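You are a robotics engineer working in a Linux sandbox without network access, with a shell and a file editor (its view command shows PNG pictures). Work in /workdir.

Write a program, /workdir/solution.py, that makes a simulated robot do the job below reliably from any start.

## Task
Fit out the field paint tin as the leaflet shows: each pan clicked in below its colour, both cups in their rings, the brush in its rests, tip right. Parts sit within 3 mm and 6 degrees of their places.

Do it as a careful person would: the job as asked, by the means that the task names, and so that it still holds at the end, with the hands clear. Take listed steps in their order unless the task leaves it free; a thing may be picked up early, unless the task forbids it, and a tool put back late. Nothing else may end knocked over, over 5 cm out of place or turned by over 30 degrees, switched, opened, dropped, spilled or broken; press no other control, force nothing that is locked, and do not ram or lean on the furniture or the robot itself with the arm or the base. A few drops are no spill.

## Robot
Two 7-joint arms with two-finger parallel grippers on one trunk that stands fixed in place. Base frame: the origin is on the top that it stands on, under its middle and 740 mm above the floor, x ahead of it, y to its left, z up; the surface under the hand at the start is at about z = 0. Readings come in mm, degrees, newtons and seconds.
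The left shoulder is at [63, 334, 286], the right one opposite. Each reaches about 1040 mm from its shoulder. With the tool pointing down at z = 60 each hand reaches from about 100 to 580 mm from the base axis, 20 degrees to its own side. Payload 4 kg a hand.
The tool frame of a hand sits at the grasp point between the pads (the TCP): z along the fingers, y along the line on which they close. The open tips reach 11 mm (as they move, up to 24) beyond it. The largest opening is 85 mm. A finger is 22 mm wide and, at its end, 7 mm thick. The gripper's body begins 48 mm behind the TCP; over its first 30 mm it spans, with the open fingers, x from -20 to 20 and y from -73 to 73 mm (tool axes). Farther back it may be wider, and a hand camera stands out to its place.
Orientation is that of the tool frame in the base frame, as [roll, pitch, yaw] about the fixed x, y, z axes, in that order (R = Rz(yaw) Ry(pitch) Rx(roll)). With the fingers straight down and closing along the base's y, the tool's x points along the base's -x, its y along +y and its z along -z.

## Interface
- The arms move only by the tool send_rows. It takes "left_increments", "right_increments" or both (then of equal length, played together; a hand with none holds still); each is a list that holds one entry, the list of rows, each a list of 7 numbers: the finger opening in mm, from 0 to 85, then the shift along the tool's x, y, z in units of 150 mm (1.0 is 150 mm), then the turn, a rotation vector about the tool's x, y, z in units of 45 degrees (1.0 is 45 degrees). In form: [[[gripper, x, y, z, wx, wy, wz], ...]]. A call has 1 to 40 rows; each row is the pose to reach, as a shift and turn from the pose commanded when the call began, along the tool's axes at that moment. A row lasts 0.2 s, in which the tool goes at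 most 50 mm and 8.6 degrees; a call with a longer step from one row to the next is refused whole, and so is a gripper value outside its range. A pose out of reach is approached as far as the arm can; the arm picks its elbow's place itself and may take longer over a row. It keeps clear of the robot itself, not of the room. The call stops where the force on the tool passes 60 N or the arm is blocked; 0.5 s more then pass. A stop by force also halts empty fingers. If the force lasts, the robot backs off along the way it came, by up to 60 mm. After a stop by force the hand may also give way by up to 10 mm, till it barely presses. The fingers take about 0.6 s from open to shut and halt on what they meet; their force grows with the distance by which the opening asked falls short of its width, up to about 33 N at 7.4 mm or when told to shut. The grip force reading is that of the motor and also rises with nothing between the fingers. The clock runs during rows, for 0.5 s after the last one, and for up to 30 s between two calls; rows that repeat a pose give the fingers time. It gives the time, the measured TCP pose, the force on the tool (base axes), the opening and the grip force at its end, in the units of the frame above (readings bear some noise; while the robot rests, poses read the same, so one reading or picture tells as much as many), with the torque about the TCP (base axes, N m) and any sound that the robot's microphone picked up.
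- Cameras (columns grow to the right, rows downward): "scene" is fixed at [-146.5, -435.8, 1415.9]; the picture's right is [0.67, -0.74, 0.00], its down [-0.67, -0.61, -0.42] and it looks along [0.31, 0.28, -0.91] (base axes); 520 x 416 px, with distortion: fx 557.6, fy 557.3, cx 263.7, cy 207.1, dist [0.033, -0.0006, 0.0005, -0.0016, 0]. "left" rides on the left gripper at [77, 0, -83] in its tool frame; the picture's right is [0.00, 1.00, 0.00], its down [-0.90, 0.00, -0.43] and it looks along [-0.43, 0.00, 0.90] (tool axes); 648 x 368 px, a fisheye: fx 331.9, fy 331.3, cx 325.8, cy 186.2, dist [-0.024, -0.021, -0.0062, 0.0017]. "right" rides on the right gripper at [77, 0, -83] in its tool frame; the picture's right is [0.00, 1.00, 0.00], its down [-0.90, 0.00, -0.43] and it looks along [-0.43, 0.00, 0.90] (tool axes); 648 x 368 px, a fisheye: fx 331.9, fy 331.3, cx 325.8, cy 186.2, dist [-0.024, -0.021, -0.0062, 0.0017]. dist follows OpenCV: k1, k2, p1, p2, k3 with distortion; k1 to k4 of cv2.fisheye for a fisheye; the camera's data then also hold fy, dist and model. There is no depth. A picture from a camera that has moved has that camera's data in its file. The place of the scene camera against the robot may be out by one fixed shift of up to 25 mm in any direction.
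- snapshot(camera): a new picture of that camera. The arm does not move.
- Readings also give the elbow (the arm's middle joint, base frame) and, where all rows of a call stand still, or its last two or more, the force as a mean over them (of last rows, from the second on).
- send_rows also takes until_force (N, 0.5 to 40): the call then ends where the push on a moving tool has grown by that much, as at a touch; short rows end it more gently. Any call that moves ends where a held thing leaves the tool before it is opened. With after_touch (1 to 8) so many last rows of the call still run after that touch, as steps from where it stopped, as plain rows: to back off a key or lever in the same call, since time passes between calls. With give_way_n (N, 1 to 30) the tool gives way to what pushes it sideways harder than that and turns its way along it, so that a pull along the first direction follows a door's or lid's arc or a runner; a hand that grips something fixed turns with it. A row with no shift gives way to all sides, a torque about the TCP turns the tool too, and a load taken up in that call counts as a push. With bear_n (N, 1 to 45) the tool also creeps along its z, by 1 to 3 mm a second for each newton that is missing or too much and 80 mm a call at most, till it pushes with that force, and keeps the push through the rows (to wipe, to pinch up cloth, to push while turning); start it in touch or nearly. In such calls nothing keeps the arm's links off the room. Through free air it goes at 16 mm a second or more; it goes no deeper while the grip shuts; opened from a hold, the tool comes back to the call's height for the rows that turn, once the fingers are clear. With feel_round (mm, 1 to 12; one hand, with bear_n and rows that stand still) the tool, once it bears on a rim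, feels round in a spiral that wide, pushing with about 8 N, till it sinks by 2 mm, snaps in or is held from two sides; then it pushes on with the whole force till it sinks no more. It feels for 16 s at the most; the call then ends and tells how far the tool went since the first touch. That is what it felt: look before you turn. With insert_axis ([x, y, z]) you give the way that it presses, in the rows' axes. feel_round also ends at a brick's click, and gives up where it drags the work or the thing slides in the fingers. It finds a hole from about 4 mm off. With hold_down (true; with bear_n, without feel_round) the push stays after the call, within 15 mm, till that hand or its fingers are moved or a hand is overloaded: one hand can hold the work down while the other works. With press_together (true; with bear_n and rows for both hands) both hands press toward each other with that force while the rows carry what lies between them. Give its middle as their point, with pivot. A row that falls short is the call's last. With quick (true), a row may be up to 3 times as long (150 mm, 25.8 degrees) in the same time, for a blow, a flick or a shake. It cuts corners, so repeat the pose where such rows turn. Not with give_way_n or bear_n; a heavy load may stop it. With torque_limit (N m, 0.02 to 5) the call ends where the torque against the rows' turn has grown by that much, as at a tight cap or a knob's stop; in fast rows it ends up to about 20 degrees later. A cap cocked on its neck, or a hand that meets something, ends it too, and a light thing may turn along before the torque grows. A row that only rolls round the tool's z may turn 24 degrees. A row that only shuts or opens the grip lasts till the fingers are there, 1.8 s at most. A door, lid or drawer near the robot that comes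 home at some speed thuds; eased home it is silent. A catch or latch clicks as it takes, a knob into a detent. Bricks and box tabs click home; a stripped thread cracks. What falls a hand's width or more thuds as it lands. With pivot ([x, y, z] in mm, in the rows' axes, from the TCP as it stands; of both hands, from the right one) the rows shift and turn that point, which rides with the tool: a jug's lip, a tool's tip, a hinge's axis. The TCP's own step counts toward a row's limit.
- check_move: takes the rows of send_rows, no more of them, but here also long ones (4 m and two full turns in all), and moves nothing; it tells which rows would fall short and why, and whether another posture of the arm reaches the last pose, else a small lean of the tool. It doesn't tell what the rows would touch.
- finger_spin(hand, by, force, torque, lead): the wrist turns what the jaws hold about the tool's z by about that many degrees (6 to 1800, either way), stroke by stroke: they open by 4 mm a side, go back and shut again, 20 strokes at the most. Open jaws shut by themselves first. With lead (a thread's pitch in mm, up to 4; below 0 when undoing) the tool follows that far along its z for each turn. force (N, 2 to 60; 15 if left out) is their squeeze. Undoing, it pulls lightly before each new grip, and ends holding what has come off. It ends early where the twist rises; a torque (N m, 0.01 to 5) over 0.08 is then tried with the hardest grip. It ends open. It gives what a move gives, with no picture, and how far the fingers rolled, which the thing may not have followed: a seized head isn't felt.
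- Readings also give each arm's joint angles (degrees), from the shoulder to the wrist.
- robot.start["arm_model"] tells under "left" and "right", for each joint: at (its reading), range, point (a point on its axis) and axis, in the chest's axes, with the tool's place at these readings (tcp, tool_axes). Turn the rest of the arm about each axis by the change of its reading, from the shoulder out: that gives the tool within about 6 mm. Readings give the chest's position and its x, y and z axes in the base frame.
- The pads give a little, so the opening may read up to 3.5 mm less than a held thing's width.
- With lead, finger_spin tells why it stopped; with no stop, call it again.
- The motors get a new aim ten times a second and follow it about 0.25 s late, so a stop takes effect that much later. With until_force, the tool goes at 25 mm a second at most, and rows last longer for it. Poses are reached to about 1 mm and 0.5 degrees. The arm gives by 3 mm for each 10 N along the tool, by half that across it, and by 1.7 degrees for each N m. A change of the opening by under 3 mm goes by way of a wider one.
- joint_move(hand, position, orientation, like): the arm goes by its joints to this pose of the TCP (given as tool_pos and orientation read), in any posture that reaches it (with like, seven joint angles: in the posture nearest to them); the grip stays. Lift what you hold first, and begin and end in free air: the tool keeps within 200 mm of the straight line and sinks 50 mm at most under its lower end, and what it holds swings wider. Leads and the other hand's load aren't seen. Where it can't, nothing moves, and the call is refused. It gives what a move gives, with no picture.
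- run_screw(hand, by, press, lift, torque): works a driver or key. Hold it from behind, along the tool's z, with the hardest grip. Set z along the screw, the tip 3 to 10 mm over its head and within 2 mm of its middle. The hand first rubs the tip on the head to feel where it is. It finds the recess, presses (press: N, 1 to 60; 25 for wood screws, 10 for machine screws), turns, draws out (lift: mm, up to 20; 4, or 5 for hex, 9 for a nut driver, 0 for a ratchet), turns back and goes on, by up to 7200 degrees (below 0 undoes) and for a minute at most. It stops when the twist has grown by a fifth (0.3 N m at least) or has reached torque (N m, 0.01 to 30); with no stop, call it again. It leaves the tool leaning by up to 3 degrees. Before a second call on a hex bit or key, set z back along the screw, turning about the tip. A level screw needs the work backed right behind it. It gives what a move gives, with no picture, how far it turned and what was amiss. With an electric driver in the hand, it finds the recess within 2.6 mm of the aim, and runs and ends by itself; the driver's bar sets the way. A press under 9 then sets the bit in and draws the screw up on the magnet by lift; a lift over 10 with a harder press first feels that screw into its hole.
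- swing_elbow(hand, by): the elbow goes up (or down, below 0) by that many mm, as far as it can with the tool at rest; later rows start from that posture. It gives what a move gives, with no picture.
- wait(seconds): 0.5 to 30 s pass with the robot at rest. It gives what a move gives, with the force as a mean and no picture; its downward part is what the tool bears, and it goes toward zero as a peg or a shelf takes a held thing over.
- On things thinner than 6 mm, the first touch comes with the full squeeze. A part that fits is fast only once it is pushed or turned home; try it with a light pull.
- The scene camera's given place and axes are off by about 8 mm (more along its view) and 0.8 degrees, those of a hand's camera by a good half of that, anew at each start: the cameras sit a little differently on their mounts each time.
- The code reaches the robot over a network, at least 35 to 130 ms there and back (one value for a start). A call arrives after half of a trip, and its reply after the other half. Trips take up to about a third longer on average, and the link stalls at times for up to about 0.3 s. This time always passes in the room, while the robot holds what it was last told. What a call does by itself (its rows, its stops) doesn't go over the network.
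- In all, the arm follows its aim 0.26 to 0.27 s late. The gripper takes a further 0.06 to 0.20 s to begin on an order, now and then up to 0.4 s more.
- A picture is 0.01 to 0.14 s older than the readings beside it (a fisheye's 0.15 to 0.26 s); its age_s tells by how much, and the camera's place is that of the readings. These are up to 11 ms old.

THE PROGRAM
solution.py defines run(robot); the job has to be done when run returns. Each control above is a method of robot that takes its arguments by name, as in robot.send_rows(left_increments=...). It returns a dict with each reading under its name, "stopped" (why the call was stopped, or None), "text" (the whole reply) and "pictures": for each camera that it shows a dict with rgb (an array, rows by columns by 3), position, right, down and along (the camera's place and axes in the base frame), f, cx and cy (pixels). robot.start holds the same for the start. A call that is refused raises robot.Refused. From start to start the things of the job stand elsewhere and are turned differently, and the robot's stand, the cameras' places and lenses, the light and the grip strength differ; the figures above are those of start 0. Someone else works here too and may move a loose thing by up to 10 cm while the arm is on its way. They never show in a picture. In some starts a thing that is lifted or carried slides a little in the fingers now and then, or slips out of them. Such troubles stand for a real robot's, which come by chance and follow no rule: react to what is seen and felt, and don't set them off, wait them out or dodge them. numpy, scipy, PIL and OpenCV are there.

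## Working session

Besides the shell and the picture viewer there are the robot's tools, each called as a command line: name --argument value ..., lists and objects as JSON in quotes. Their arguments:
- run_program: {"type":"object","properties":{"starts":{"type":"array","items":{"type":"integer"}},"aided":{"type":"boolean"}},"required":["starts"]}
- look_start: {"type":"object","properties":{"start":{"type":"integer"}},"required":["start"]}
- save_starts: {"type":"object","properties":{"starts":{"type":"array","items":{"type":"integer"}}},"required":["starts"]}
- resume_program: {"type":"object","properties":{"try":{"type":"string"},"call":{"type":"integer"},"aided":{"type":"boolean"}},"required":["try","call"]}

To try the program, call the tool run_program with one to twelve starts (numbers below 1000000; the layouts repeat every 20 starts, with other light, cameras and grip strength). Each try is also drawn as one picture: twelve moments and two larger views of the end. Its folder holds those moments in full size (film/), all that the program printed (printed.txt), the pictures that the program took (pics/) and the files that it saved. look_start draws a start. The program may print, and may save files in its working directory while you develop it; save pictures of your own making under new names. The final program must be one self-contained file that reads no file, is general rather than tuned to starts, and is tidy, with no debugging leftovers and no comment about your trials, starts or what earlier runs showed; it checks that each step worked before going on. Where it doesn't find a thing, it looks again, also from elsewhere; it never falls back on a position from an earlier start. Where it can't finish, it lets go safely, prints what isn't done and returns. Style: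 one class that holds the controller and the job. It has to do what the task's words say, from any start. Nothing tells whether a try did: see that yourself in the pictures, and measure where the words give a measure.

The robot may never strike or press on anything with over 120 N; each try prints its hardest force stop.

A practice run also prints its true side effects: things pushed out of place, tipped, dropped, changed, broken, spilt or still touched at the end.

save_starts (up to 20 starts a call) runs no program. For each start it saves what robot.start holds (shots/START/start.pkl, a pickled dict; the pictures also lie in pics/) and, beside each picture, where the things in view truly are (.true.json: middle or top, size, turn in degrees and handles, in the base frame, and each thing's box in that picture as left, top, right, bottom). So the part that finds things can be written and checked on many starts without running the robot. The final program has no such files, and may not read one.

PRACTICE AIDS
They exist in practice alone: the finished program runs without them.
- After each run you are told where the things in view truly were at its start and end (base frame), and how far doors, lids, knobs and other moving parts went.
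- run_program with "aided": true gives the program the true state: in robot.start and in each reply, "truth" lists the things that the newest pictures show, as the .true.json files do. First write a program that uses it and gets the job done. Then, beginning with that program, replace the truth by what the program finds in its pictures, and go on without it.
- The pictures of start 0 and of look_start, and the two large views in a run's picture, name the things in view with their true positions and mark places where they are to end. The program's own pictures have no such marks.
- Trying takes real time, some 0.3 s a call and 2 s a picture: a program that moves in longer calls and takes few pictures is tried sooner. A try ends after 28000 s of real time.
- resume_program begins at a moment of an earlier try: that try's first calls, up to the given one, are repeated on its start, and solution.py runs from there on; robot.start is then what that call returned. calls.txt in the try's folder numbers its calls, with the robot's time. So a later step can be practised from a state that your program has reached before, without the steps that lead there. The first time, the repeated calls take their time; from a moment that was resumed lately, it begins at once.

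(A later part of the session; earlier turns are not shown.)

View /workdir/view/a.png

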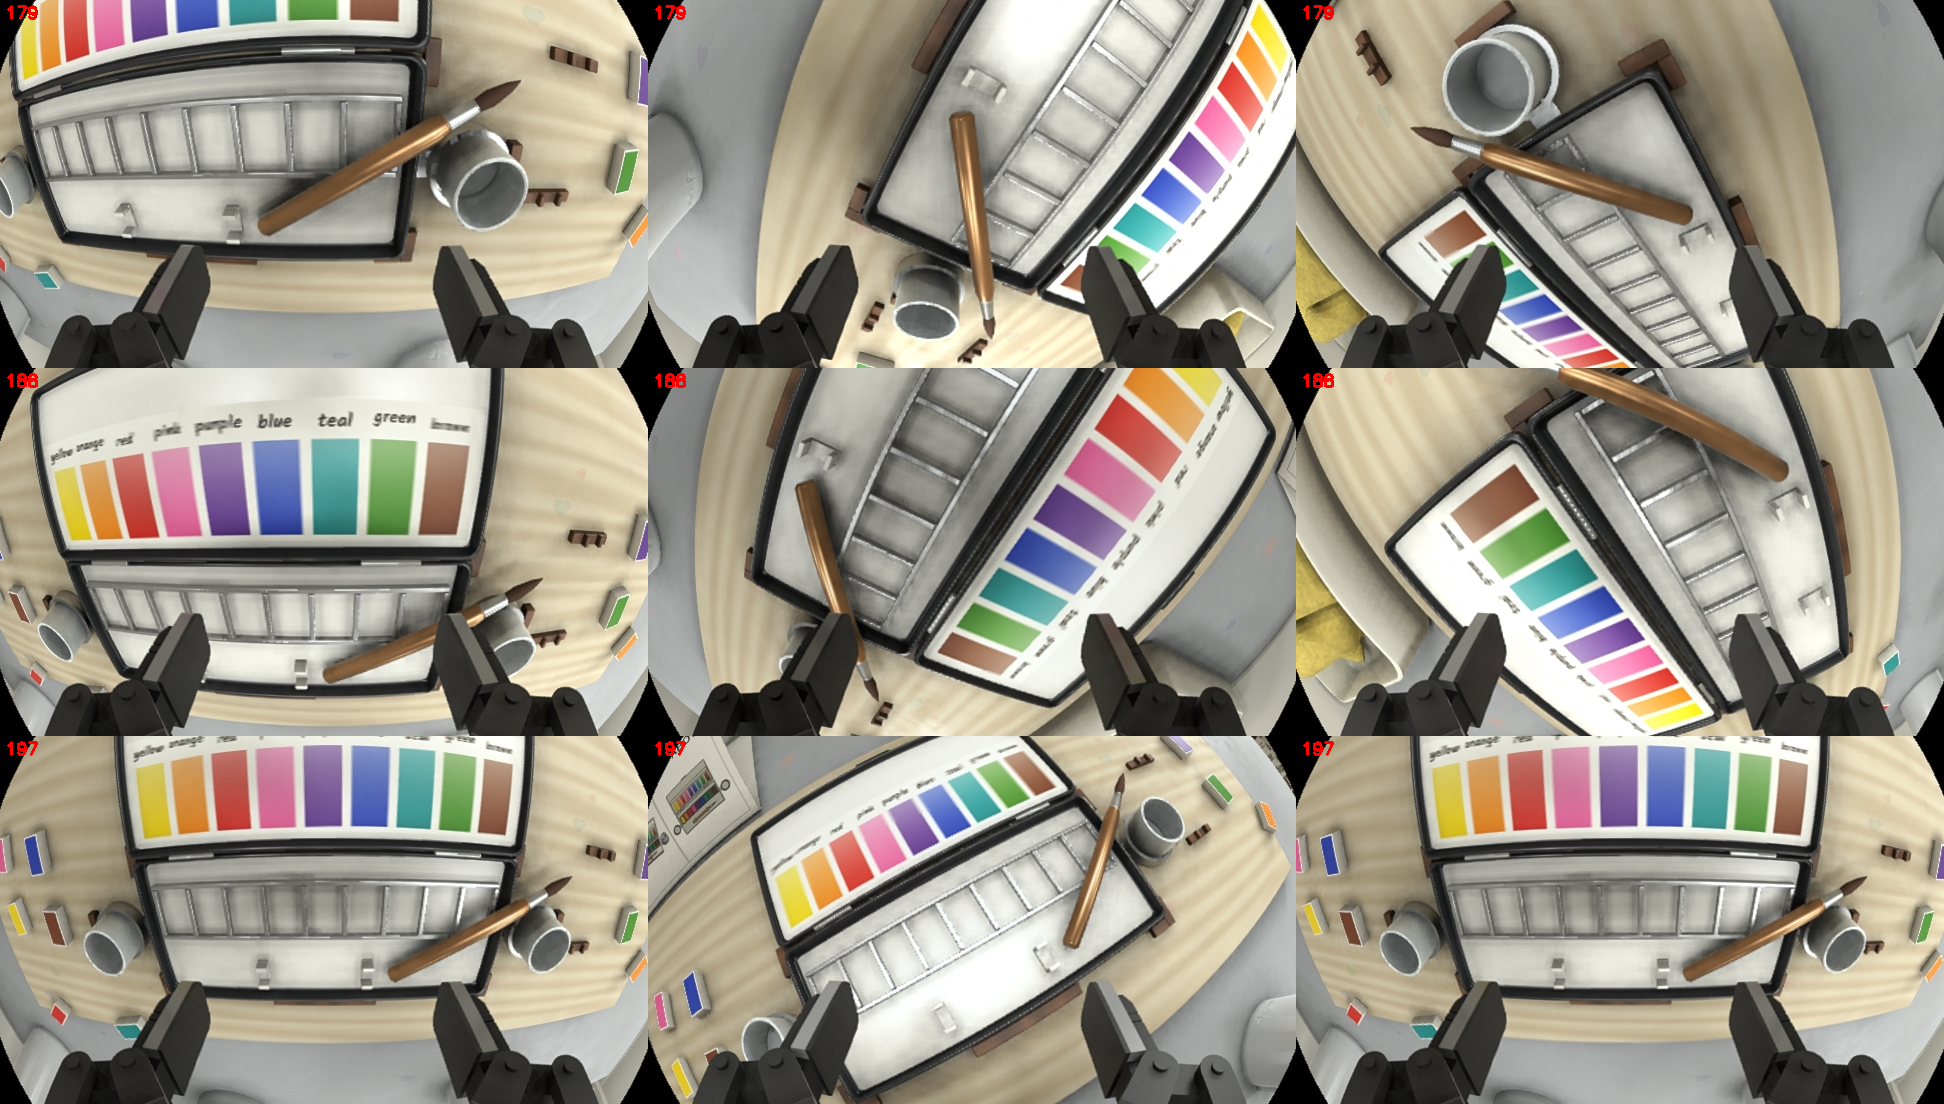

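```bash
cd /workdir; ls; wc -l src/*; cat build.sh; cat src/00_head.py src/10_arm.py
```

```text
build.sh
dev
pics
runs
shots
solution.py
src
start0
view
  269 src/00_head.py
  303 src/10_arm.py
   82 src/20_eye.py
  193 src/30_fit.py
  240 src/40_find.py
  150 src/50_know.py
  135 src/60_plan.py
  247 src/70_job.py
   36 src/exp1.py
   29 src/exp2.py
   33 src/rec.py
   43 src/run_drop.py
    5 src/run_rec.py
    4 src/trace.py
 1769 total
#!/bin/sh
cd /workdir/src; cat [0-9][0-9]_*.py trace.py "$@" > ../solution.py
"""Fit out the field paint tin: nine pans below their colours, two cups, then the brush.

Lengths are in mm and angles in degrees. Poses are 4 x 4 matrices in the base frame. The tin's
frame lies on the table under the tin's middle, x toward the lid and y to the left.
"""
from itertools import islice, product
from types import SimpleNamespace as Record

import cv2
import numpy as np
from scipy.optimize import linear_sum_assignment
from scipy.spatial.transform import Rotation

HANDS = ("left", "right")
SIDE = {"left": 1, "right": -1}
X, Y, Z = np.eye(3)

# The tin and its surroundings, in the tin's frame.
BOARD_TOP, TIN_FLOOR, RAIL_TOP = 18.0, 22.0, 26.0
BOARD = (-125.0, 205.0, -380.0, 380.0)
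PITCH, BAY_X = 26.0, 16.0
CHART, SWATCH = np.array([96.0, 0.0, 28.7]), (46.5, 20.4)
RING_Y, RING_FLOOR, STAND_TOP = 158.3, 22.0, 24.0
BRUSH_PLACE = (-34.0, -11.5, 31.0)
FIXTURES = [  # boxes as x, y and z ranges
    (-900, 900, -1500, 1500, -100, 0),  # table
    (*BOARD, 0, BOARD_TOP),
    (-58, 58, -126, 126, 0, TIN_FLOOR),
    (-5, -2.5, -119, 119, 0, RAIL_TOP), (34.5, 38, -119, 119, 0, RAIL_TOP),  # the bays' rails
    *[(-5, 38, y - 1.5, y + 1.5, 0, RAIL_TOP) for y in np.arange(-4.5, 5) * PITCH],
    (-58, -54, -126, 126, 0, 34), (54, 64, -126, 126, 0, 34),  # the tin's and the lid's walls
    (-58, 178, 122, 126, 0, 34), (-58, 178, -126, -122, 0, 34), (173, 180, -126, 126, 0, 34),
    (60, 178, -126, 126, 0, CHART[2]),
    (-43, -25, 41, 49, 0, 32), (-43, -25, -34, -26, 0, 32),  # the brush's rests
    (-24, 24, 126, 187, 0, 30), (-24, 24, -187, -126, 0, 30),  # rings
    (-66, -58, -40, 40, 0, 26), (-66, -40, 110, 135, 0, 26), (-66, -40, -135, -110, 0, 26),
    (30, 60, 126, 135, 0, 26), (30, 60, -135, -126, 0, 26),  # cleats
    *[(x - 5, x + 5, -245, -205, 0, STAND_TOP) for x in (-15, 70)],  # the brush's stand
    *[(x - 5, x + 5, -235, -215, 0, 35) for x in (-15, 70)],
    *[(218 + 0.48 * z, 450, 60, 570, 0, z + 28) for z in range(0, 270, 28)],  # leaflet
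    (220, 450, -720, 0, 0, 125),  # trays
    (445, 900, -1500, 1500, 0, 2000), (-900, 900, 618, 900, 0, 2000),  # room walls
]
TRUNK = [((0, 0, 0), (0, 0, 20), 52), ((-90, 0, 98), (48, 0, 98), 34),  # capsules, base frame
         ((0, 0, 100), (-140, 0, 760), 24), ((-140, 0, 760), (-140, 0, 900), 130)]

# The parts. A pan's and a cup's z is up, a pan's y its length; the brush's x points to its tip.
HALF = {"pan": np.array([11.0, 18.0, 7.0]), "cup": np.array([20.0, 20.0, 17.0]),
        "brush": np.array([76.5, 6.0, 6.0])}
COUNT = {"pan": 9, "cup": 2, "brush": 1}
PAINT, CUP_BORE, CUP_BASE = np.array([9.7, 16.7]), 17.8, 19.0
BUTT, FERRULE = -72.7, (34.8, 51.8)
BRUSH_RADII = ((BUTT, 23, FERRULE[0], 53, 59, 74), (6, 6, 4.4, 3.6, 4, 0.6))

# Grips, in a part's frame: the point that the fingers aim at, and how far their tips pass it.
GRIP_POINT = {"pan": 0 * X, "cup": 0 * X, "brush": -19 * X}
SEATING_DEPTHS = {"pan": (0.5, -1), "cup": (-1,), "brush": (5.5, 3)}
DEPTHS = {"pan": (4, 1.5, -1, -3.5), "cup": (3,), "brush": (3, 1.5)}
OFFSETS = {"pan": (0, 4, -4, 8, -8), "cup": (0,), "brush": (0, 20, -20)}
PLACE_YAWS = {"pan": (90, -90), "cup": range(0, 360, 30), "brush": (-90,)}
SEATING_FORCE = {"pan": 22, "cup": 10, "brush": 10}
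SAFE_HEIGHT, CARRY_HEIGHT = 60.0, 66.0  # above anything that stands on the board or in the tin

# Where the cameras search, in the tin's frame, on its left; mirrored for its right.
SURVEY = ((-120, 90), (-125, 270), (-30, 330), (100, 270))
WIDER_SURVEY = ((-175, 30), (-180, 190), (-110, 410), (70, 410), (150, 200), (-30, 210))
TIN_SURVEY = ((0, 85), (115, 60))

# The hand camera in the tool's frame.
LENS, SIGHT = np.array([77.0, 0.0, -83.0]), np.array([-0.43, 0.0, 0.903])


def turn(axis, angle):
    return Rotation.from_rotvec(np.multiply(axis, angle), degrees=True).as_matrix()


def pose(position=(0, 0, 0), axes=np.eye(3)):
    result = np.eye(4)
    result[:3, :3], result[:3, 3] = axes, position
    return result


def apply(frame, points):
    return np.asarray(points, float) @ frame[:3, :3].T + frame[:3, 3]


def shifted(frame, shift):
    return pose(shift) @ frame


def unit(vectors):
    return vectors / (np.linalg.norm(vectors, axis=-1, keepdims=True) + 1e-12)


def heading(vector):
    return np.degrees(np.arctan2(vector[1], vector[0]))


def angle_between(a, b):
    return np.degrees(Rotation.from_matrix(a[:3, :3].T @ b[:3, :3]).magnitude())


def distance(a, b):
    return np.linalg.norm(a[:3, 3] - b[:3, 3])


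def wrapped(angle):
    return (angle + 180) % 360 - 180


def alike(a, b):
    return distance(a, b) < 6 and angle_between(a, b) < 10


def upright(frame):
    return bool(frame[2, 2] > np.cos(np.radians(8)))


def lean_of(tool):
    """The angle between a tool's fingers and straight down."""
    return np.degrees(np.arccos(np.clip(-tool[2, 2], -1, 1)))


def slanted(azimuth, slant):
    """The downward line of sight from a camera that stands off toward `azimuth`."""
    return turn(Z, azimuth) @ turn(Y, slant) @ -Z


def extent(kind, way):
    """How far a part reaches from its middle along a way in its own frame."""
    x, y, z = np.abs(way) * HALF[kind]
    return {"pan": x + y + z, "cup": np.hypot(x, y) + z, "brush": x + np.hypot(y, z)}[kind]


def tint(colour):
    """Hue and chroma, which glare and shade change least."""
    red, green, blue = colour
    vector = (red - (green + blue) / 2, (green - blue) * 0.866)
    return heading(vector), np.hypot(*vector) + 1


def pointing_down(yaw, lean=0.0):
    """Tool axes with the camera on the side `yaw`; a positive lean raises the camera."""
    return turn(Z, yaw) @ turn(Y, -lean) @ np.diag([1.0, -1.0, -1.0])


def tip_reach(opening):
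    """How far the fingertips stand beyond the TCP; the fingers swing on 57.5 mm links."""
    return np.sqrt(57.5 ** 2 - (opening / 2 - 5.5) ** 2) - 33.2


def nudged(frame, changes):
    """Poses that differ from one by rows of a shift and a turn, both along the base's axes."""
    changes = np.atleast_2d(changes)
    result = np.tile(frame, (len(changes), 1, 1))
    result[:, :3, :3] = turn(changes[:, 3:], 1) @ frame[:3, :3]
    result[:, :3, 3] += changes[:, :3]
    return result


def sample(image, pixels):
    flat = np.asarray(pixels, np.float32).reshape(-1, pixels.shape[-2], 2)
    values = cv2.remap(image, flat, None, cv2.INTER_LINEAR, borderMode=cv2.BORDER_REPLICATE)
    return values.reshape(pixels.shape[:-1] + image.shape[2:])


def rectangle_edges(middle, u, v, white_inside, spacing=5.0):
    """Rows of (point, step along the edge, way to the whiter side, the face's normal, printed)."""
    normal, rows = unit(np.cross(u, v)), []
    for out, along in ((u, v), (-u, v), (v, u), (-v, u)):
        count = max(2, round(2 * np.linalg.norm(along) / spacing))
        for share in np.linspace(-0.8, 0.8, count):
            rows.append([*(middle + out + share * along), *(2 * along / count),
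                         *unit(-out if white_inside else out), *normal, not white_inside])
    return rows


def circle_edges(height, radius, whiter, normal):
    """Edge rows for a circle round z; the whiter side and the face's normal are given at its x."""
    return [[*(axes @ (radius, 0, height)), *(axes @ Y * radius * np.radians(15)), *(axes @ whiter), *(axes @ normal), 0]
            for axes in turn(Z, np.arange(0, 360, 15.0)[:, None])]


def edge_models():
    """The edges that are fixed on each thing, as the pictures show them."""
    x, y, z = np.diag(HALF["pan"])
    pan = rectangle_edges(z, PAINT[0] * X, PAINT[1] * Y, False)
    for middle, u, v in ((z, x, y), (-z, y, x), (x, y, z), (-x, z, y), (y, z, x), (-y, x, z)):
        pan += rectangle_edges(middle, u, v, True)
    top = HALF["cup"][2]
    cup = circle_edges(top, CUP_BORE, X, Z)
    for side, radius in ((1, HALF["cup"][0]), (-1, CUP_BASE)):
        cup += circle_edges(side * top, radius, -X, side * Z) + circle_edges(side * top, radius, -side * Z, X)
    chart = [row for k in range(9) for row in rectangle_edges(
        CHART + (4 - k) * PITCH * Y, SWATCH[0] / 2 * X, SWATCH[1] / 2 * Y, False)]
    return {"pan": np.array(pan), "cup": np.array(cup), "tin": np.array(chart), "brush": np.zeros((0, 13))}


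def stances(kind, leaning):
    """The ways in which a part may lie, each with its lowest point at height 0."""
    yaws = turn(Z, np.arange(0, 360, 3.0 if kind == "brush" else 10.0)[:, None])
    if kind == "brush":
        return np.array([pose(axes @ X * along + 6 * Z, axes @ turn(Y, tilt)) for axes in yaws
                         for along in range(-56, 57, 8) for tilt in ((-6, 6) if leaning else (0,))])
    tilts = [tilt for tilt in range(0, 181, 15) if (tilt % 90 != 0) == leaning]
    rows = []
    for tilt in tilts:
        for axis in (X, Y) if kind == "pan" and tilt % 180 else (X,):
            axes = turn(axis, tilt)
            count = 36 if tilt % 180 else 18 if kind == "pan" else 1
            rows += [pose(extent(kind, axes[2]) * Z, yaw @ axes) for yaw in yaws[:count]]
    return np.array(rows)


def box_points(half, spacing):
    grid = np.meshgrid(*[np.linspace(-h, h, 2 + int(2 * h / spacing)) for h in half])
    return np.stack(grid, -1).reshape(-1, 3)


def body_points(kind, spacing):
    points = box_points(HALF[kind], spacing)
    if kind == "cup":
        points[:, :2] /= np.maximum(1, np.hypot(*points.T[:2]) / HALF[kind][0])[:, None]
    return points


def spheres_at(points, radius=0.0):
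    return np.column_stack([points, np.broadcast_to(radius, len(points))])


def closings(kind):
    """Turns that take a part's y to the lines on which the fingers may close on it."""
    yaws = range(0, 360, {"pan": 90, "cup": 30, "brush": 180}[kind])
    return [turn(X, roll) @ turn(Z, yaw) for yaw in yaws for roll in ((0, 5, -5, 9, -9) if kind == "brush" else (0,))]


def places():
    """Where the parts belong, in the leaflet's order. `rim` is the height at which a part enters."""
    rows = [(f"pan {k + 1}", "pan", (BAY_X, (4 - k) * PITCH, TIN_FLOOR + HALF["pan"][2]), RAIL_TOP)
            for k in range(COUNT["pan"])]
    rows += [(f"{name} cup", "cup", (0, side * RING_Y, RING_FLOOR + HALF["cup"][2]), 26.0)
             for name, side in (("left", 1), ("right", -1))]
    rows += [("brush", "brush", BRUSH_PLACE, 33.0)]
    return [Record(name=name, kind=kind, point=np.array(point), rim=rim, part=None, swatch=None, tries=0)
            for name, kind, point, rim in rows]


class PaintTinJob:
    """The controller of both arms and the job that they do."""

    def __init__(self, robot):
        self.robot = robot
        self.state = robot.start
        self.arms = {hand: self.arm_model(hand) for hand in HANDS}
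        self.aim = {hand: self.measured(hand) for hand in HANDS}
        self.opening = {hand: min(85.0, self.state[hand + "_opening"]) for hand in HANDS}
        self.held = dict.fromkeys(HANDS)
        self.waiting = {hand: self.angles(hand) for hand in HANDS}
        self.working = None
        self.mount = {hand: np.zeros(6) for hand in HANDS}
        self.white = {hand: np.ones(3, np.float32) for hand in HANDS}
        self.models = edge_models()
        self.stances = {(kind, leaning): stances(kind, leaning) for kind in HALF for leaning in (False, True)}
        self.places = places()
        self.parts = []
        self.tin = None
        self.last_seen = {}
        self.draw_relief()

    # ------------------------------------------------------------------ arm geometry

    def arm_model(self, hand):
        """The arm's joint axes, and what the closed-form posture needs of its upright stance."""
        given = self.robot.start["arm_model"][hand]
        chest = pose(self.state["chest position"], np.array(self.state["chest axes"]).T)
        arm = Record(at=np.array(given["at"]), limits=np.array(given["range"]),
                     points=apply(chest, given["point"]),
                     axes=unit(np.array(given["axis"]) @ chest[:3, :3].T),
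                     tool=chest @ pose(given["tcp"], np.array(given["tool_axes"]).T))
        tools, points, axes = self.forward(arm, np.zeros((1, 7)))
        arm.upright = tools[0, :3, :3]
        arm.signs = np.sign(axes[0] @ (Y + Z))
        arm.shoulder = np.append(points[0, 0, :2], points[0, 1, 2])
        arm.upper, arm.fore = np.diff(points[0, [1, 3, 5], 2])
        arm.hand = tools[0, 2, 3] - points[0, 5, 2]
        return arm

    @staticmethod
    def forward(arm, postures):
        """Tool poses, joint points and joint axes for rows of joint angles."""
        frames = np.tile(np.eye(4), (len(postures), 1, 1))
        points, axes = [], []
        for k, (point, axis) in enumerate(zip(arm.points, arm.axes)):
            points.append(frames[:, :3, :3] @ point + frames[:, :3, 3])
            axes.append(frames[:, :3, :3] @ axis)
            step = np.tile(np.eye(4), (len(postures), 1, 1))
            step[:, :3, :3] = turn(axis, (postures[:, k] - arm.at[k])[:, None])
            step[:, :3, 3] = point - step[:, :3, :3] @ point
            frames = frames @ step
        return frames @ arm.tool, np.stack(points, 1), np.stack(axes, 1)

    def solve_posture(self, hand, target, swivel):
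        """Joint angles for a tool pose with the third joint at `swivel`, or None."""
        arm = self.arms[hand]
        wrist = target[:3, 3] - arm.hand * target[:3, 2] - arm.shoulder
        for _ in range(2):
            cos_elbow = (wrist @ wrist - arm.upper ** 2 - arm.fore ** 2) / (2 * arm.upper * arm.fore)
            if abs(cos_elbow) >= 1:
                return None
            elbow = np.degrees(np.arccos(cos_elbow))
            bend = turn(Z, swivel) @ turn(Y, elbow)
            reach = arm.upper * Z + arm.fore * bend[:, 2]
            outward = reach[0] ** 2 + reach[2] ** 2 - wrist[2] ** 2
            if outward <= 0:
                return None
            outward = np.sqrt(outward)
            lift = heading((wrist[2], outward)) - heading((reach[2], reach[0]))
            pan = heading(wrist) - heading((outward, reach[1]))
            rest = (turn(Z, pan) @ turn(Y, lift) @ bend).T @ target[:3, :3] @ arm.upright.T
            roll, pitch = heading(rest[:, 2]), np.degrees(np.arccos(np.clip(rest[2, 2], -1, 1)))
            spin = heading((-rest[2, 0], rest[2, 1]))
            angles = wrapped(np.array([pan, lift, swivel, elbow, roll, pitch, spin]) * arm.signs)
            wrist = wrist + target[:3, 3] - self.forward(arm, angles[None])[0][0, :3, 3]
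        return angles

    def limit_room(self, hand, angles):
        """Degrees left to the nearest joint limit; the elbow may come closer than the rest."""
        low, high = self.arms[hand].limits.T
        return np.min(np.minimum(angles - low, high - angles) * [1, 1, 1, 4, 1, 1.5, 1])

    def posture(self, hand, target, swivels=(0, 25, -25, 50, -50)):
        """An elbow-up posture for a tool pose, off the limits and off the room, or None."""
        for swivel in swivels:
            angles = self.solve_posture(hand, target, swivel)
            if angles is not None and self.limit_room(hand, angles) > 12 \
                    and self.arm_clearance(hand, angles[None]) > 10:
                return angles
        return None

    # ------------------------------------------------------------------ clearances

    @staticmethod
    def finger_points(opening):
        half, tip = opening / 2, tip_reach(opening)
        rows = [(x, y, z) for x in (-11, -5.5, 0, 5.5, 11) for y in (0, 7.5) for z in (0, 6, 13, 21, 30)]
        rows += [(x, y, z) for x in (-8, 8) for y, z in ((11, 20), (16, 28))]
        rows += [(x, y, z) for x, y, z in ((-20, 12, 42), (20, 12, 42), (-14, 31, 44), (14, 31, 44))]
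        return np.array([(x, side * (half + y), tip - z, 0) for x, y, z in rows for side in (-1, 1)])

    @staticmethod
    def hand_spheres(opening):
        """The gripper's body, the camera and the wrist as (x, y, z, radius) in the tool's frame."""
        span = max(42.0, opening / 2 + 11)
        return np.array([(0, y * span, z, 21) for y in (-1, -0.5, 0, 0.5, 1) for z in (-62, -80)]
                        + [(0, 0, z, 40) for z in (-105, -135)]
                        + [(0, 0, z, 42) for z in (-175, -215, -260)]
                        + [(80, 0, -88, 23), (62, 0, -120, 20)]
                        + [(55, y, -165, 28) for y in (-26, 0, 26)], float)

    def boxes(self, skip=None, parts=None):
        """Fixtures and loose parts as (to box frames, half sizes)."""
        ranges = np.array(FIXTURES, float).reshape(-1, 3, 2)
        frames = [self.tin @ pose(middle) for middle in ranges.mean(2)]
        halves = list(np.diff(ranges)[..., 0] / 2)
        for part in self.parts if parts is None else parts:
            if part is not skip:
                frames.append(part.pose)
                halves.append(HALF[part.kind])
        return np.linalg.inv(frames), np.array(halves)

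    @staticmethod
    def box_clearance(spheres, boxes):
        inverses, halves = boxes
        local = spheres[:, :3] @ inverses[:, :3, :3].transpose(0, 2, 1) + inverses[:, None, :3, 3]
        excess = np.abs(local) - halves[:, None]
        gap = np.linalg.norm(np.maximum(excess, 0), axis=2) + np.minimum(excess.max(2), 0)
        return (gap - spheres[:, 3]).min()

    @staticmethod
    def capsule_clearance(spheres, capsules):
        least = np.inf
        for start, end, radius in capsules:
            along, offset = np.subtract(end, start), spheres[:, :3] - start
            share = np.clip(offset @ along / (along @ along), 0, 1)
            gap = np.linalg.norm(offset - share[:, None] * along, axis=1) - spheres[:, 3]
            least = min(least, gap.min() - radius)
        return least

    def robot_capsules(self, hand):
        """The trunk, both arms' bases and the other arm where it waits."""
        capsules = list(TRUNK)
        for arm in self.arms.values():
            capsules += [(arm.shoulder * (X + Y), arm.shoulder, 49),
                         (arm.shoulder - 30 * Z, arm.shoulder, 80)]
        other = self.other(hand)
        tools, points, _ = self.forward(self.arms[other], self.waiting[other][None])
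        chain = [*points[0, [1, 3, 5]], tools[0, :3, 3]]
        return capsules + [(a, b, radius) for a, b, radius in zip(chain, chain[1:], (60, 60, 95))]

    @staticmethod
    def placed(spheres, tools):
        tools = np.reshape(tools, (-1, 4, 4))
        centres = spheres[:, :3] @ tools[:, :3, :3].transpose(0, 2, 1) + tools[:, None, :3, 3]
        return np.column_stack([centres.reshape(-1, 3), np.tile(spheres[:, 3], len(tools))])

    def hand_clearance(self, hand, tools, opening, boxes):
        """The least gap between the hand at these poses and anything else; its body needs more."""
        fingers = self.placed(self.finger_points(opening), tools)
        body = self.placed(self.hand_spheres(opening), tools)
        gap = min(self.box_clearance(fingers, boxes), self.box_clearance(body, boxes) - 3)
        return min(gap, self.capsule_clearance(np.vstack([fingers, body]), self.robot_capsules(hand)) - 6)

    def arm_clearance(self, hand, postures):
        """The least gap between the arm's links and the room or the rest of the robot."""
        tools, points, _ = self.forward(self.arms[hand], postures)
        shoulder, elbow, wrist = points[:, 1], points[:, 3], points[:, 5]
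        links = [((shoulder + elbow) / 2, 50), (elbow, 72), ((elbow + wrist) / 2, 48), (wrist, 62)]
        spheres = np.vstack([spheres_at(at, radius) for at, radius in links])
        capsules = self.robot_capsules(hand)
        gap = self.capsule_clearance(spheres, TRUNK + capsules[-3:])
        for tool, start, end in zip(tools, shoulder, elbow):
            body = self.placed(self.hand_spheres(self.opening[hand]), tool)
            gap = min(gap, self.capsule_clearance(body, [(start, end, 45)]))
        return gap if self.tin is None else min(gap, self.box_clearance(spheres, self.boxes()))

    # ------------------------------------------------------------------ moving

    @staticmethod
    def other(hand):
        return HANDS[1 - HANDS.index(hand)]

    def measured(self, hand):
        axes = Rotation.from_euler("xyz", self.state[hand + "_orientation"], degrees=True)
        return pose(self.state[hand + "_tool_pos"], axes.as_matrix())

    def angles(self, hand):
        return np.array(self.state[hand + "_joint angles"])

    def rows_to(self, hand, target, opening, step):
        change = np.linalg.inv(self.aim[hand]) @ target
        shift, spin = change[:3, 3], Rotation.from_matrix(change[:3, :3]).as_rotvec(degrees=True)
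        count = int(np.clip(np.ceil(max(np.linalg.norm(shift) / step, np.linalg.norm(spin) / 6)), 1, 36))
        return [[float(opening), *(shift * k / count / 150).tolist(), *(spin * k / count / 45).tolist()]
                for k in range(1, count + 1)]

    def slide(self, hand, target, step=20.0, rest=0, **options):
        """Move the tool in a straight line; True if it got there."""
        rows = self.rows_to(hand, target, self.opening[hand], step)
        start = self.aim[hand]
        self.state = self.robot.send_rows(**{hand + "_increments": [rows + rows[-1:] * rest]}, **options)
        stopped, now = self.state["stopped"], self.measured(hand)
        pressing = np.linalg.norm(self.state[hand + "_force"]) > 3
        if stopped and "row's line" in stopped and angle_between(start, target) < 0.5:
            way = unit(target[:3, 3] - start[:3, 3])
            self.aim[hand] = shifted(start, way * (way @ (now - start)[:3, 3]))
        elif stopped or "bear_n" in options or distance(now, target) > (12 if pressing else 1.5):
            self.aim[hand] = now
        else:
            self.aim[hand] = target
        return not stopped and distance(now, target) < 6

    def set_fingers(self, hand, opening):
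        if opening != self.opening[hand]:
            self.opening[hand] = opening
            self.slide(hand, self.aim[hand], rest=1)
        return self.state[hand + "_opening"]

    def way_is_clear(self, hand, start, end, opening, load):
        """Whether the joints can run evenly from one posture to the other."""
        count = int(np.clip(np.abs(end - start).max() / 3, 6, 40))
        postures = np.linspace(start, end, count + 1)
        tools = self.forward(self.arms[hand], postures)[0]
        path = tools[:, :3, 3]
        if np.linalg.norm(path - np.linspace(path[0], path[-1], count + 1), axis=1).max() > 150 \
                or path[:, 2].min() < path[[0, -1], 2].min() - 35:
            return False
        if self.arm_clearance(hand, postures[1:]) < min(8, self.arm_clearance(hand, postures[:1]) - 2):
            return False
        if self.tin is None:
            return True
        boxes = self.boxes(load and load.part)

        def gap(poses):
            least = self.hand_clearance(hand, poses, opening, boxes)
            return min(least, self.box_clearance(self.placed(self.outline(load), poses), boxes)) if load else least

        way, ends = tools[1:-1], tools[[0, -1]]
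        return self.lowest(way, opening, load) > min(SAFE_HEIGHT, self.lowest(ends, opening, load) - 1) \
            and gap(way) > min(8, gap(ends) - 2)

    @staticmethod
    def outline(load):
        """Points round a held part, in the tool's frame."""
        return spheres_at(apply(load.grip, box_points(HALF[load.part.kind], 16)))

    def lowest(self, tools, opening, load=None):
        """The height of the lowest point of a hand and its load."""
        spheres = [self.finger_points(opening), self.hand_spheres(opening)]
        spheres = self.placed(np.vstack(spheres + [self.outline(load)] if load else spheres), tools)
        return (spheres[:, 2] - spheres[:, 3]).min()

    def raised(self, tool, opening, load=None):
        """The pose straight above one, at which a hand and its load pass over everything."""
        return shifted(tool, max(15, CARRY_HEIGHT - self.lowest(tool, opening, load)) * Z)

    def detours(self, hand, here, between, target):
        """Stops on the way from one pose to another: none, then ever higher and farther round."""
        home, outward = self.home(hand), unit((here[:3, 3] - self.arms[hand].shoulder) * (X + Y))
        yield []
        for rise in (10, 30, 70, 130):
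            up, middle, over = (shifted(stop, rise * Z) for stop in (here, between, target))
            yield from ([middle], [over], [up], [up, over], [up, middle, over])
            if rise > 30:
                out = shifted(up, rise * outward)
                yield from ([out], [out, over], [home], [up, home], [out, home], [home, over],
                            [up, home, over], [out, home, over])

    def route(self, hand, here, start, target, opening, load=None, refused=()):
        """Legs (pose, posture) from a pose and posture to a target, or None. Refused legs are left out."""
        goal = self.posture(hand, target)
        if start is None or goal is None:
            return None
        between = self.forward(self.arms[hand], np.array([(start + goal) / 2]))[0][0]
        between[2, 3] = max(between[2, 3], (here[2, 3] + target[2, 3]) / 2)
        for stops in self.detours(hand, here, between, target):
            poses, postures = [here, *stops, target], [start, *(self.posture(hand, stop) for stop in stops), goal]
            if any(distance(a, c) < 35 and distance(b, d) < 35 for a, b in zip(poses, poses[1:]) for c, d in refused):
                continue
            if all(angles is not None for angles in postures) \
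                    and all(self.way_is_clear(hand, a, b, opening, load) for a, b in zip(postures, postures[1:])):
                return list(zip(poses, postures))[1:]
        return None

    def travel(self, hand, target):
        """Take the tool through free air to a pose, the other arm waiting; True if it got there."""
        if self.working not in (None, hand):
            self.park(self.working)
        self.working, refused = hand, []
        while len(refused) < 8:
            legs = self.route(hand, self.aim[hand], self.angles(hand), target, self.state[hand + "_opening"],
                              self.held[hand], refused)
            if not legs:
                trace("no route", hand, target[:3, 3].round())
                break
            for stop, angles in legs:
                orientation = Rotation.from_matrix(stop[:3, :3]).as_euler("xyz", degrees=True)
                try:
                    self.state = self.robot.joint_move(hand=hand, position=stop[:3, 3].tolist(),
                                                       orientation=orientation.tolist(), like=angles.tolist())
                except self.robot.Refused:
                    trace("refused", hand, self.aim[hand][:3, 3].round(), stop[:3, 3].round())
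                    refused.append((self.aim[hand], stop))
                    break
                if self.state["stopped"] or distance(self.measured(hand), stop) > 4:
                    trace("travel stopped", self.state["stopped"])
                    self.aim[hand] = self.measured(hand)
                    return False
                self.aim[hand] = stop
            else:
                return True
        return False

    def home(self, hand):
        """Where a hand waits: ahead of its own shoulder, clear of the tin and of the other arm."""
        return pose((370, 285 if hand == "left" else -620, 230), pointing_down(-45 * SIDE[hand]))

    def park(self, hand):
        if not self.travel(hand, self.home(hand)):
            self.slide(hand, shifted(self.aim[hand], max(0, 230 - self.aim[hand][2, 3]) * Z), until_force=10)
            self.travel(hand, self.home(hand))
        self.waiting[hand], self.working = self.angles(hand), None
```

```bash
cd /workdir; cat src/20_eye.py src/30_fit.py
```

```text
    # ------------------------------------------------------------------ cameras

    def picture(self, hand, given):
        """A hand camera's picture with its lens, its given place and the tool's pose."""
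        axes = Rotation.from_matrix(np.array([given["right"], given["down"], given["along"]]).T)
        return self.prepare(Record(
            hand=hand, rgb=given["rgb"].astype(np.float32), tool=self.measured(hand),
            given=pose(given["position"], axes.as_matrix()), bend=np.array(given["dist"]),
            focus=np.array([given["f"], given["fy"]]), middle=np.array([given["cx"], given["cy"]]),
            opening=self.state[hand + "_opening"], robot=self.robot_capsules(hand)))

    def snapshot(self, hand):
        self.slide(hand, self.aim[hand])
        return self.picture(hand, self.robot.snapshot(camera=hand)["pictures"][hand])

    def camera(self, picture, mount=None):
        """The camera's pose, corrected for how it sits on its mount."""
        mount = self.mount[picture.hand] if mount is None else mount
        return picture.given @ pose(mount[:3], turn(mount[3:], 1))

    def project(self, picture, points, mount=None):
        camera = self.camera(picture, mount)
        local = (np.asarray(points, float) - camera[:3, 3]) @ camera[:3, :3]
        radius = np.hypot(local[..., 0], local[..., 1]) + 1e-9
        angle = np.minimum(np.arctan2(radius, local[..., 2]), 1.45)
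        bent = angle * np.polyval([*picture.bend[::-1], 1], angle ** 2)
        return local[..., :2] * (bent / radius)[..., None] * picture.focus + picture.middle

    def rays(self, picture, pixels):
        offset = (np.asarray(pixels, float) - picture.middle) / picture.focus
        angle = bent = np.linalg.norm(offset, axis=-1, keepdims=True)
        for _ in range(8):
            angle = bent / np.polyval([*picture.bend[::-1], 1], np.minimum(angle, 1.3) ** 2)
        local = np.concatenate([unit(offset) * np.sin(angle), np.cos(angle)], -1)
        return local @ self.camera(picture)[:3, :3].T

    def at_height(self, picture, pixels, height):
        """Where the rays of these pixels meet a level plane."""
        origin, rays = self.camera(picture)[:3, 3], self.rays(picture, pixels)
        return origin + rays * ((height - origin[2]) / np.minimum(rays[..., 2], -1e-3))[..., None]

    def in_sight(self, camera, point, capsules):
        """Whether no part of the robot stands between a camera and a point."""
        line = np.linspace(camera, point, 25)[1:-1]
        return self.capsule_clearance(spheres_at(line, np.linspace(0, 12, 23)), capsules) > 0

    def viewpoints(self, hand, point, reach, toward=-Z, yaw=None):
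        """Tool poses that show a point from `reach` away, or a little farther; the best first."""
        start, found = self.angles(hand), []
        yaws = range(0, 360, 30) if yaw is None else np.add(yaw, (0, 15, -15, 30, -30))
        for lean, turned, farther in product((25, 10, 40, -5, 55, 70), yaws, (0, 35, 80)):
            axes = pointing_down(turned, lean)
            tool = pose(point - axes @ (LENS + (reach + farther) * SIGHT), axes)
            angles = self.solve_posture(hand, tool, 0) if self.lowest(tool, 0) > SAFE_HEIGHT else None
            if angles is not None:
                cost = np.degrees(np.arccos(np.clip(axes @ SIGHT @ unit(toward), -1, 1))) + farther / 3
                cost += np.abs(angles - start).max() / 8 if yaw is None else abs(turned - yaw)
                found.append((cost, tool))
        boxes, capsules = self.boxes(), self.robot_capsules(hand)
        for _, tool in sorted(found, key=lambda entry: entry[0]):
            if self.in_sight(apply(tool, LENS), point, capsules) and self.hand_clearance(hand, tool, 85, boxes) > 8 \
                    and self.posture(hand, tool) is not None:
                yield tool

    def look(self, hand, point, reach, toward=-Z, yaw=None):
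        """A picture of a point, or None where this hand can't get one."""
        for tool in islice(self.viewpoints(hand, point, reach, toward, yaw), 4):
            if self.travel(hand, tool):
                self.set_fingers(hand, 85)
                return self.snapshot(hand)
        return None

    def hands_for(self, point):
        """Both hands, the one on the point's side of the tin first."""
        return HANDS if point[1] > self.tin[1, 3] + 1 else HANDS[::-1]

    def look_at(self, point, reach, slants=(-Z,)):
        """Pictures of a point along these lines of sight, by whichever hand can take them."""
        pictures = [next(filter(None, (self.look(hand, point, reach, toward)
                                       for hand in self.hands_for(point))), None) for toward in slants]
        return list(filter(None, pictures))

    # ------------------------------------------------------------------ fitting outlines

    def prepare(self, picture):
        """Add the whiteness, in which all edges are sought, and the pixels that show the room."""
        picture.whiteness = cv2.GaussianBlur(
            np.log((picture.rgb / self.white[picture.hand]).min(2) + 60), (0, 0), 0.7)
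        hidden = np.ones(picture.whiteness.shape, np.uint8)
        cv2.circle(hidden, tuple(picture.middle.astype(int).tolist()), 322, 0, -1)
        hidden[[0, -1]] = hidden[:, [0, -1]] = 1
        half, tip = picture.opening / 2, tip_reach(picture.opening)
        pad = [(x, half + y, tip - z) for x in (-11, 11) for y, z in ((0, 0), (7.5, 0), (0, 38), (18, 32))]
        link = [(x, half + y, tip - z) for x in (-14, 14) for y, z in ((6, 40), (38, 42))] \
            + [(x, y, -55) for x in (-18, 18) for y in (12, 75)]
        for points in (pad, link):
            for side in (-1, 1):
                pixels = self.project(picture, apply(picture.tool, np.multiply(points, (1, side, 1))))
                cv2.fillConvexPoly(hidden, cv2.convexHull(pixels.astype(np.int32)), 1)
        picture.seen = 1 - cv2.dilate(hidden, np.ones((3, 3), np.uint8)).astype(np.float32)
        picture.slopes = None
        return picture

    def contours(self, kind, poses, eye):
        """Edge points of a thing at several poses, each with its step, whiter side and weight.

        `sure` marks the edges whose whiter side is known: painted ones, and those of a lit face
        that doesn't border on another lit face.
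        """
        axes, origins = poses[:, :3, :3], poses[:, None, :3, 3]
        eyes, ups = (eye - origins) @ axes, axes[:, None, 2]
        model = np.tile(self.models[kind], (len(poses), 1, 1))
        points, steps, whiter, normals = np.split(model[..., :12], 4, axis=2)
        lit, lit_beyond = (normals * ups).sum(2), -(whiter * ups).sum(2)
        crease = ((eyes - points) * whiter).sum(2) < 0
        sure = (model[..., 12] > 0) | (lit > 0.5) & (~crease | (lit > lit_beyond + 0.6))
        weights = np.clip(6 * (unit(eyes - points) * normals).sum(2), 0, 1) * np.where(sure, 1, 0.3)
        rows = [(points, steps, whiter, weights, sure)]

        def add(points, steps, whiter, weight, known):
            points, steps, whiter = np.broadcast_arrays(points, steps, whiter)
            rows.append((points, steps, whiter, np.full(points.shape[:2], weight),
                         np.full(points.shape[:2], known)))

        if kind == "cup":
            across, lying = unit(np.cross(Z, eyes)), np.abs(ups[..., 2]) < 0.5
            for side in (across, -across):
                add(side * HALF[kind][0] + np.arange(-12, 13, 6)[:, None] * Z, 6 * Z, -side, 0.3 + 0.7 * lying, lying)
        if kind == "brush":
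            across = unit(np.cross(X, eyes))
            facing, along = np.cross(across, X), np.r_[-69:31:6, 54, 59, 64, 69][:, None]
            for side in (across, -across):
                add(along * X + side * np.interp(along, *BRUSH_RADII), 6 * X, side, 1.0, True)
            offsets = np.array([-2.2, -1.1, 0, 1.1, 2.2])[:, None]
            for at, way in zip(FERRULE, (X, -X)):
                radius = np.interp(at, *BRUSH_RADII)
                add(at * X + across * offsets + facing * np.sqrt(radius ** 2 - offsets ** 2),
                    3 * across, way, 1.0, True)
            outward = unit(np.cross(across, eyes - BUTT * X))
            outward = outward * -np.sign(outward[..., :1])
            add(BUTT * X + across * offsets / 2 + 4.5 * outward, 2 * across, outward, 1.0, True)
        points, steps, whiter, weights, sure = (np.concatenate(column, 1) for column in zip(*rows))
        back = axes.transpose(0, 2, 1)
        return points @ back + origins, steps @ back, whiter @ back, weights, sure

    def expected_edges(self, kind, poses, picture):
        """The contours in a picture: points, pixels, normals to the whiter side, weights, `sure`."""
        points, steps, whiter, weights, sure = self.contours(kind, poses, self.camera(picture)[:3, 3])
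        pixels, ahead, aside = self.project(picture, [points, points + 0.1 * steps, points + 0.3 * whiter])
        normals = (ahead - pixels)[..., ::-1] * (10, -10)
        weights = weights * np.linalg.norm(normals, axis=2) / 10
        normals = unit(normals) * np.sign((normals * (aside - pixels)).sum(2))[..., None]
        return points, pixels, normals, weights, sure

    def find_edges(self, kind, frame, picture, span):
        """For each visible contour point, the best edge across it within `span` pixels."""
        columns = [column[0] for column in self.expected_edges(kind, frame[None], picture)]
        keep = (columns[3] > 0.02) & (sample(picture.seen, columns[1]) > 0.99)
        if kind != "tin":
            keep &= self.unhidden(picture, columns[0])
        points, pixels, normals, weights, sure = (column[keep] for column in columns)
        if not keep.any():
            return None
        offsets = np.arange(-span - 1, span + 1.01, 0.5)
        profile = sample(picture.whiteness, pixels[:, None] + offsets[:, None] * normals[:, None])
        slope, offsets = profile[:, 2:] - profile[:, :-2], offsets[1:-1]
        slope = np.where(sure[:, None], slope, np.abs(slope))
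        peaks = (slope[:, 1:-1] >= slope[:, :-2]) & (slope[:, 1:-1] > slope[:, 2:])
        merit = np.tanh(slope[:, 1:-1] / 0.15) * peaks * (1 - 0.5 * (offsets[1:-1] / span) ** 2)
        best = merit.argmax(1) + 1
        before, peak, after = (slope[np.arange(len(best)), best + k] for k in (-1, 0, 1))
        offset = offsets[best] + np.clip(0.25 * (after - before) / (2 * peak - before - after + 1e-6), -0.5, 0.5)
        strength = np.clip((peak - 0.01) / 0.04, 0, 1) * (merit.max(1) > 0)
        return Record(picture=picture, points=points, offset=offset, normals=normals, weights=weights,
                      sure=sure, strength=strength)

    def fit(self, kind, guess, pictures, spread, spans=(5, 3, 2, 2), mount_spread=None):
        """Move a pose till its contours lie on the pictures' edges.

        `spread` is the covariance of the guess. With `mount_spread` the camera's mount is fitted too.
        """
        stiffness = np.zeros((13, 13))
        stiffness[:6, :6] = np.linalg.inv(spread)
        stiffness[6:, 6:] = np.diag(np.append(np.full(6, 1e-4) if mount_spread is None else mount_spread, 0.2) ** -2)
        change, probes = np.zeros(13), 0.1 * np.vstack([np.zeros(6), np.eye(6)])
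        if mount_spread is not None:
            change[6:12] = self.mount[pictures[0].hand]
        for span in spans:
            frame = nudged(guess, change[:6])[0]
            frames = nudged(frame, probes) @ np.linalg.inv(frame)
            matrix, pull = stiffness.copy(), stiffness @ change
            for edges in filter(None, (self.find_edges(kind, frame, picture, span) for picture in pictures)):
                picture = edges.picture
                pixels = self.project(picture, [apply(moved, edges.points) for moved in frames])
                slopes = np.zeros((13, len(edges.points)))
                slopes[:6] = 10 * ((pixels[1:] - pixels[0]) * edges.normals).sum(2)
                if mount_spread is not None:
                    remounted = [self.project(picture, edges.points, change[6:12] + probe) for probe in probes[1:]]
                    slopes[6:12] = 10 * ((remounted - pixels[0]) * edges.normals).sum(2)
                slopes[12] = edges.sure
                errors = change[12] * edges.sure - edges.offset
                trust = edges.weights * edges.strength * np.where(edges.sure, 1, 0.3) / (1 + (3 * errors / span) ** 2)
                matrix += (slopes * trust) @ slopes.T
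                pull += (slopes * trust) @ errors
            change -= np.linalg.solve(matrix, pull)
            if mount_spread is not None:
                self.mount[pictures[0].hand] = change[6:12].copy()
        return nudged(guess, change[:6])[0]

    def agreement(self, kind, frame, pictures):
        """The evidence for a thing at a pose, and the share of its sure edges that are seen."""
        evidence = found = expected = 0.0
        for edges in filter(None, (self.find_edges(kind, frame, picture, 3) for picture in pictures)):
            trust = edges.weights * edges.strength * edges.sure
            blur = np.clip(trust @ edges.offset / (trust.sum() + 1), -0.9, 0.2)
            match = edges.strength / (1 + ((edges.offset - blur * edges.sure) / 1.3) ** 4)
            evidence += edges.weights @ (match - 0.4)
            found += edges.weights @ (match * edges.sure)
            expected += edges.weights @ edges.sure
        return evidence, found / (expected + 1)

    def top_view(self, picture, image, frame, area, height):
        """An image redrawn on a level plane of a frame, a pixel a mm: rows along x, columns along y."""
        x, y = np.mgrid[area[0]:area[1], area[2]:area[3]]
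        return sample(image, self.project(picture, apply(frame, np.stack([x, y, 0 * x + height], -1))))

    # ------------------------------------------------------------------ finding the tin

    def find_chart(self, picture):
        """The tin's pose from the row of swatches in its lid, or None."""
        area = (100, 700, -500, 400)
        view = self.top_view(picture, picture.whiteness, np.eye(4), area, CHART[2])
        x, y = np.mgrid[-70:71, -130:131]
        best = (0, None)
        for yaw in range(-24, 25, 2):
            u, v = (np.stack([x, y], -1) @ turn(Z, yaw)[:2, :2]).transpose(2, 0, 1)
            row = (np.abs(u) < SWATCH[0] / 2) & (np.abs(v) < 4.5 * PITCH)
            swatch = row & (np.abs((v + PITCH / 2) % PITCH - PITCH / 2) < SWATCH[1] / 2)
            paper = (np.abs(u) < SWATCH[0] / 2 + 3) & (np.abs(v) < 4.5 * PITCH) & ~swatch
            pattern = np.float32(paper / paper.sum() - swatch / swatch.sum())
            response = cv2.filter2D(view, -1, pattern)
            at = np.unravel_index(response.argmax(), response.shape)
            if response.max() > best[0]:
                best = response.max(), pose((area[0] + at[0], area[2] + at[1], CHART[2]), turn(Z, yaw)) @ pose(-CHART)
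        tin = self.fit("tin", best[1], [picture], np.diag([10, 10, 8, 1, 1, 3]) ** 2, (8, 5, 3, 2))
        evidence, share = self.agreement("tin", tin, [picture])
        return tin if share > 0.85 and evidence > 25 else None

    def fit_mount(self, tin, pictures, spans):
        """Fit a camera's mount and the tin's pose together to that camera's views of the chart."""
        tin = self.fit("tin", self.levelled(tin, 0), pictures, np.diag([20, 20, 1, 0.1, 0.1, 3]) ** 2,
                       spans, mount_spread=np.repeat([4, 0.6], 3))
        return self.levelled(tin, tin[2, 3])

    def solve_mount(self, pictures):
        """Calibrate a camera on views of the chart; True if they all agree.

        The first view has to show the whole chart; each further one is turned a little more.
        """
        self.mount[pictures[0].hand] = np.zeros(6)
        tin = self.find_chart(pictures[0])
        if tin is None:
            return False
        tin = self.levelled(tin @ pose(CHART), CHART[2]) @ pose(-CHART)
        for count in range(1, len(pictures) + 1):
            tin = self.fit_mount(tin, pictures[:count], (20, 20, 12, 6, 3, 2, 2))
        if any(self.agreement("tin", tin, [picture])[1] < 0.8 for picture in pictures):
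            return False
        self.tin = tin
        return True

    @staticmethod
    def levelled(frame, height):
        return pose((*frame[:2, 3], height), turn(Z, heading(frame[:3, 0])))
```

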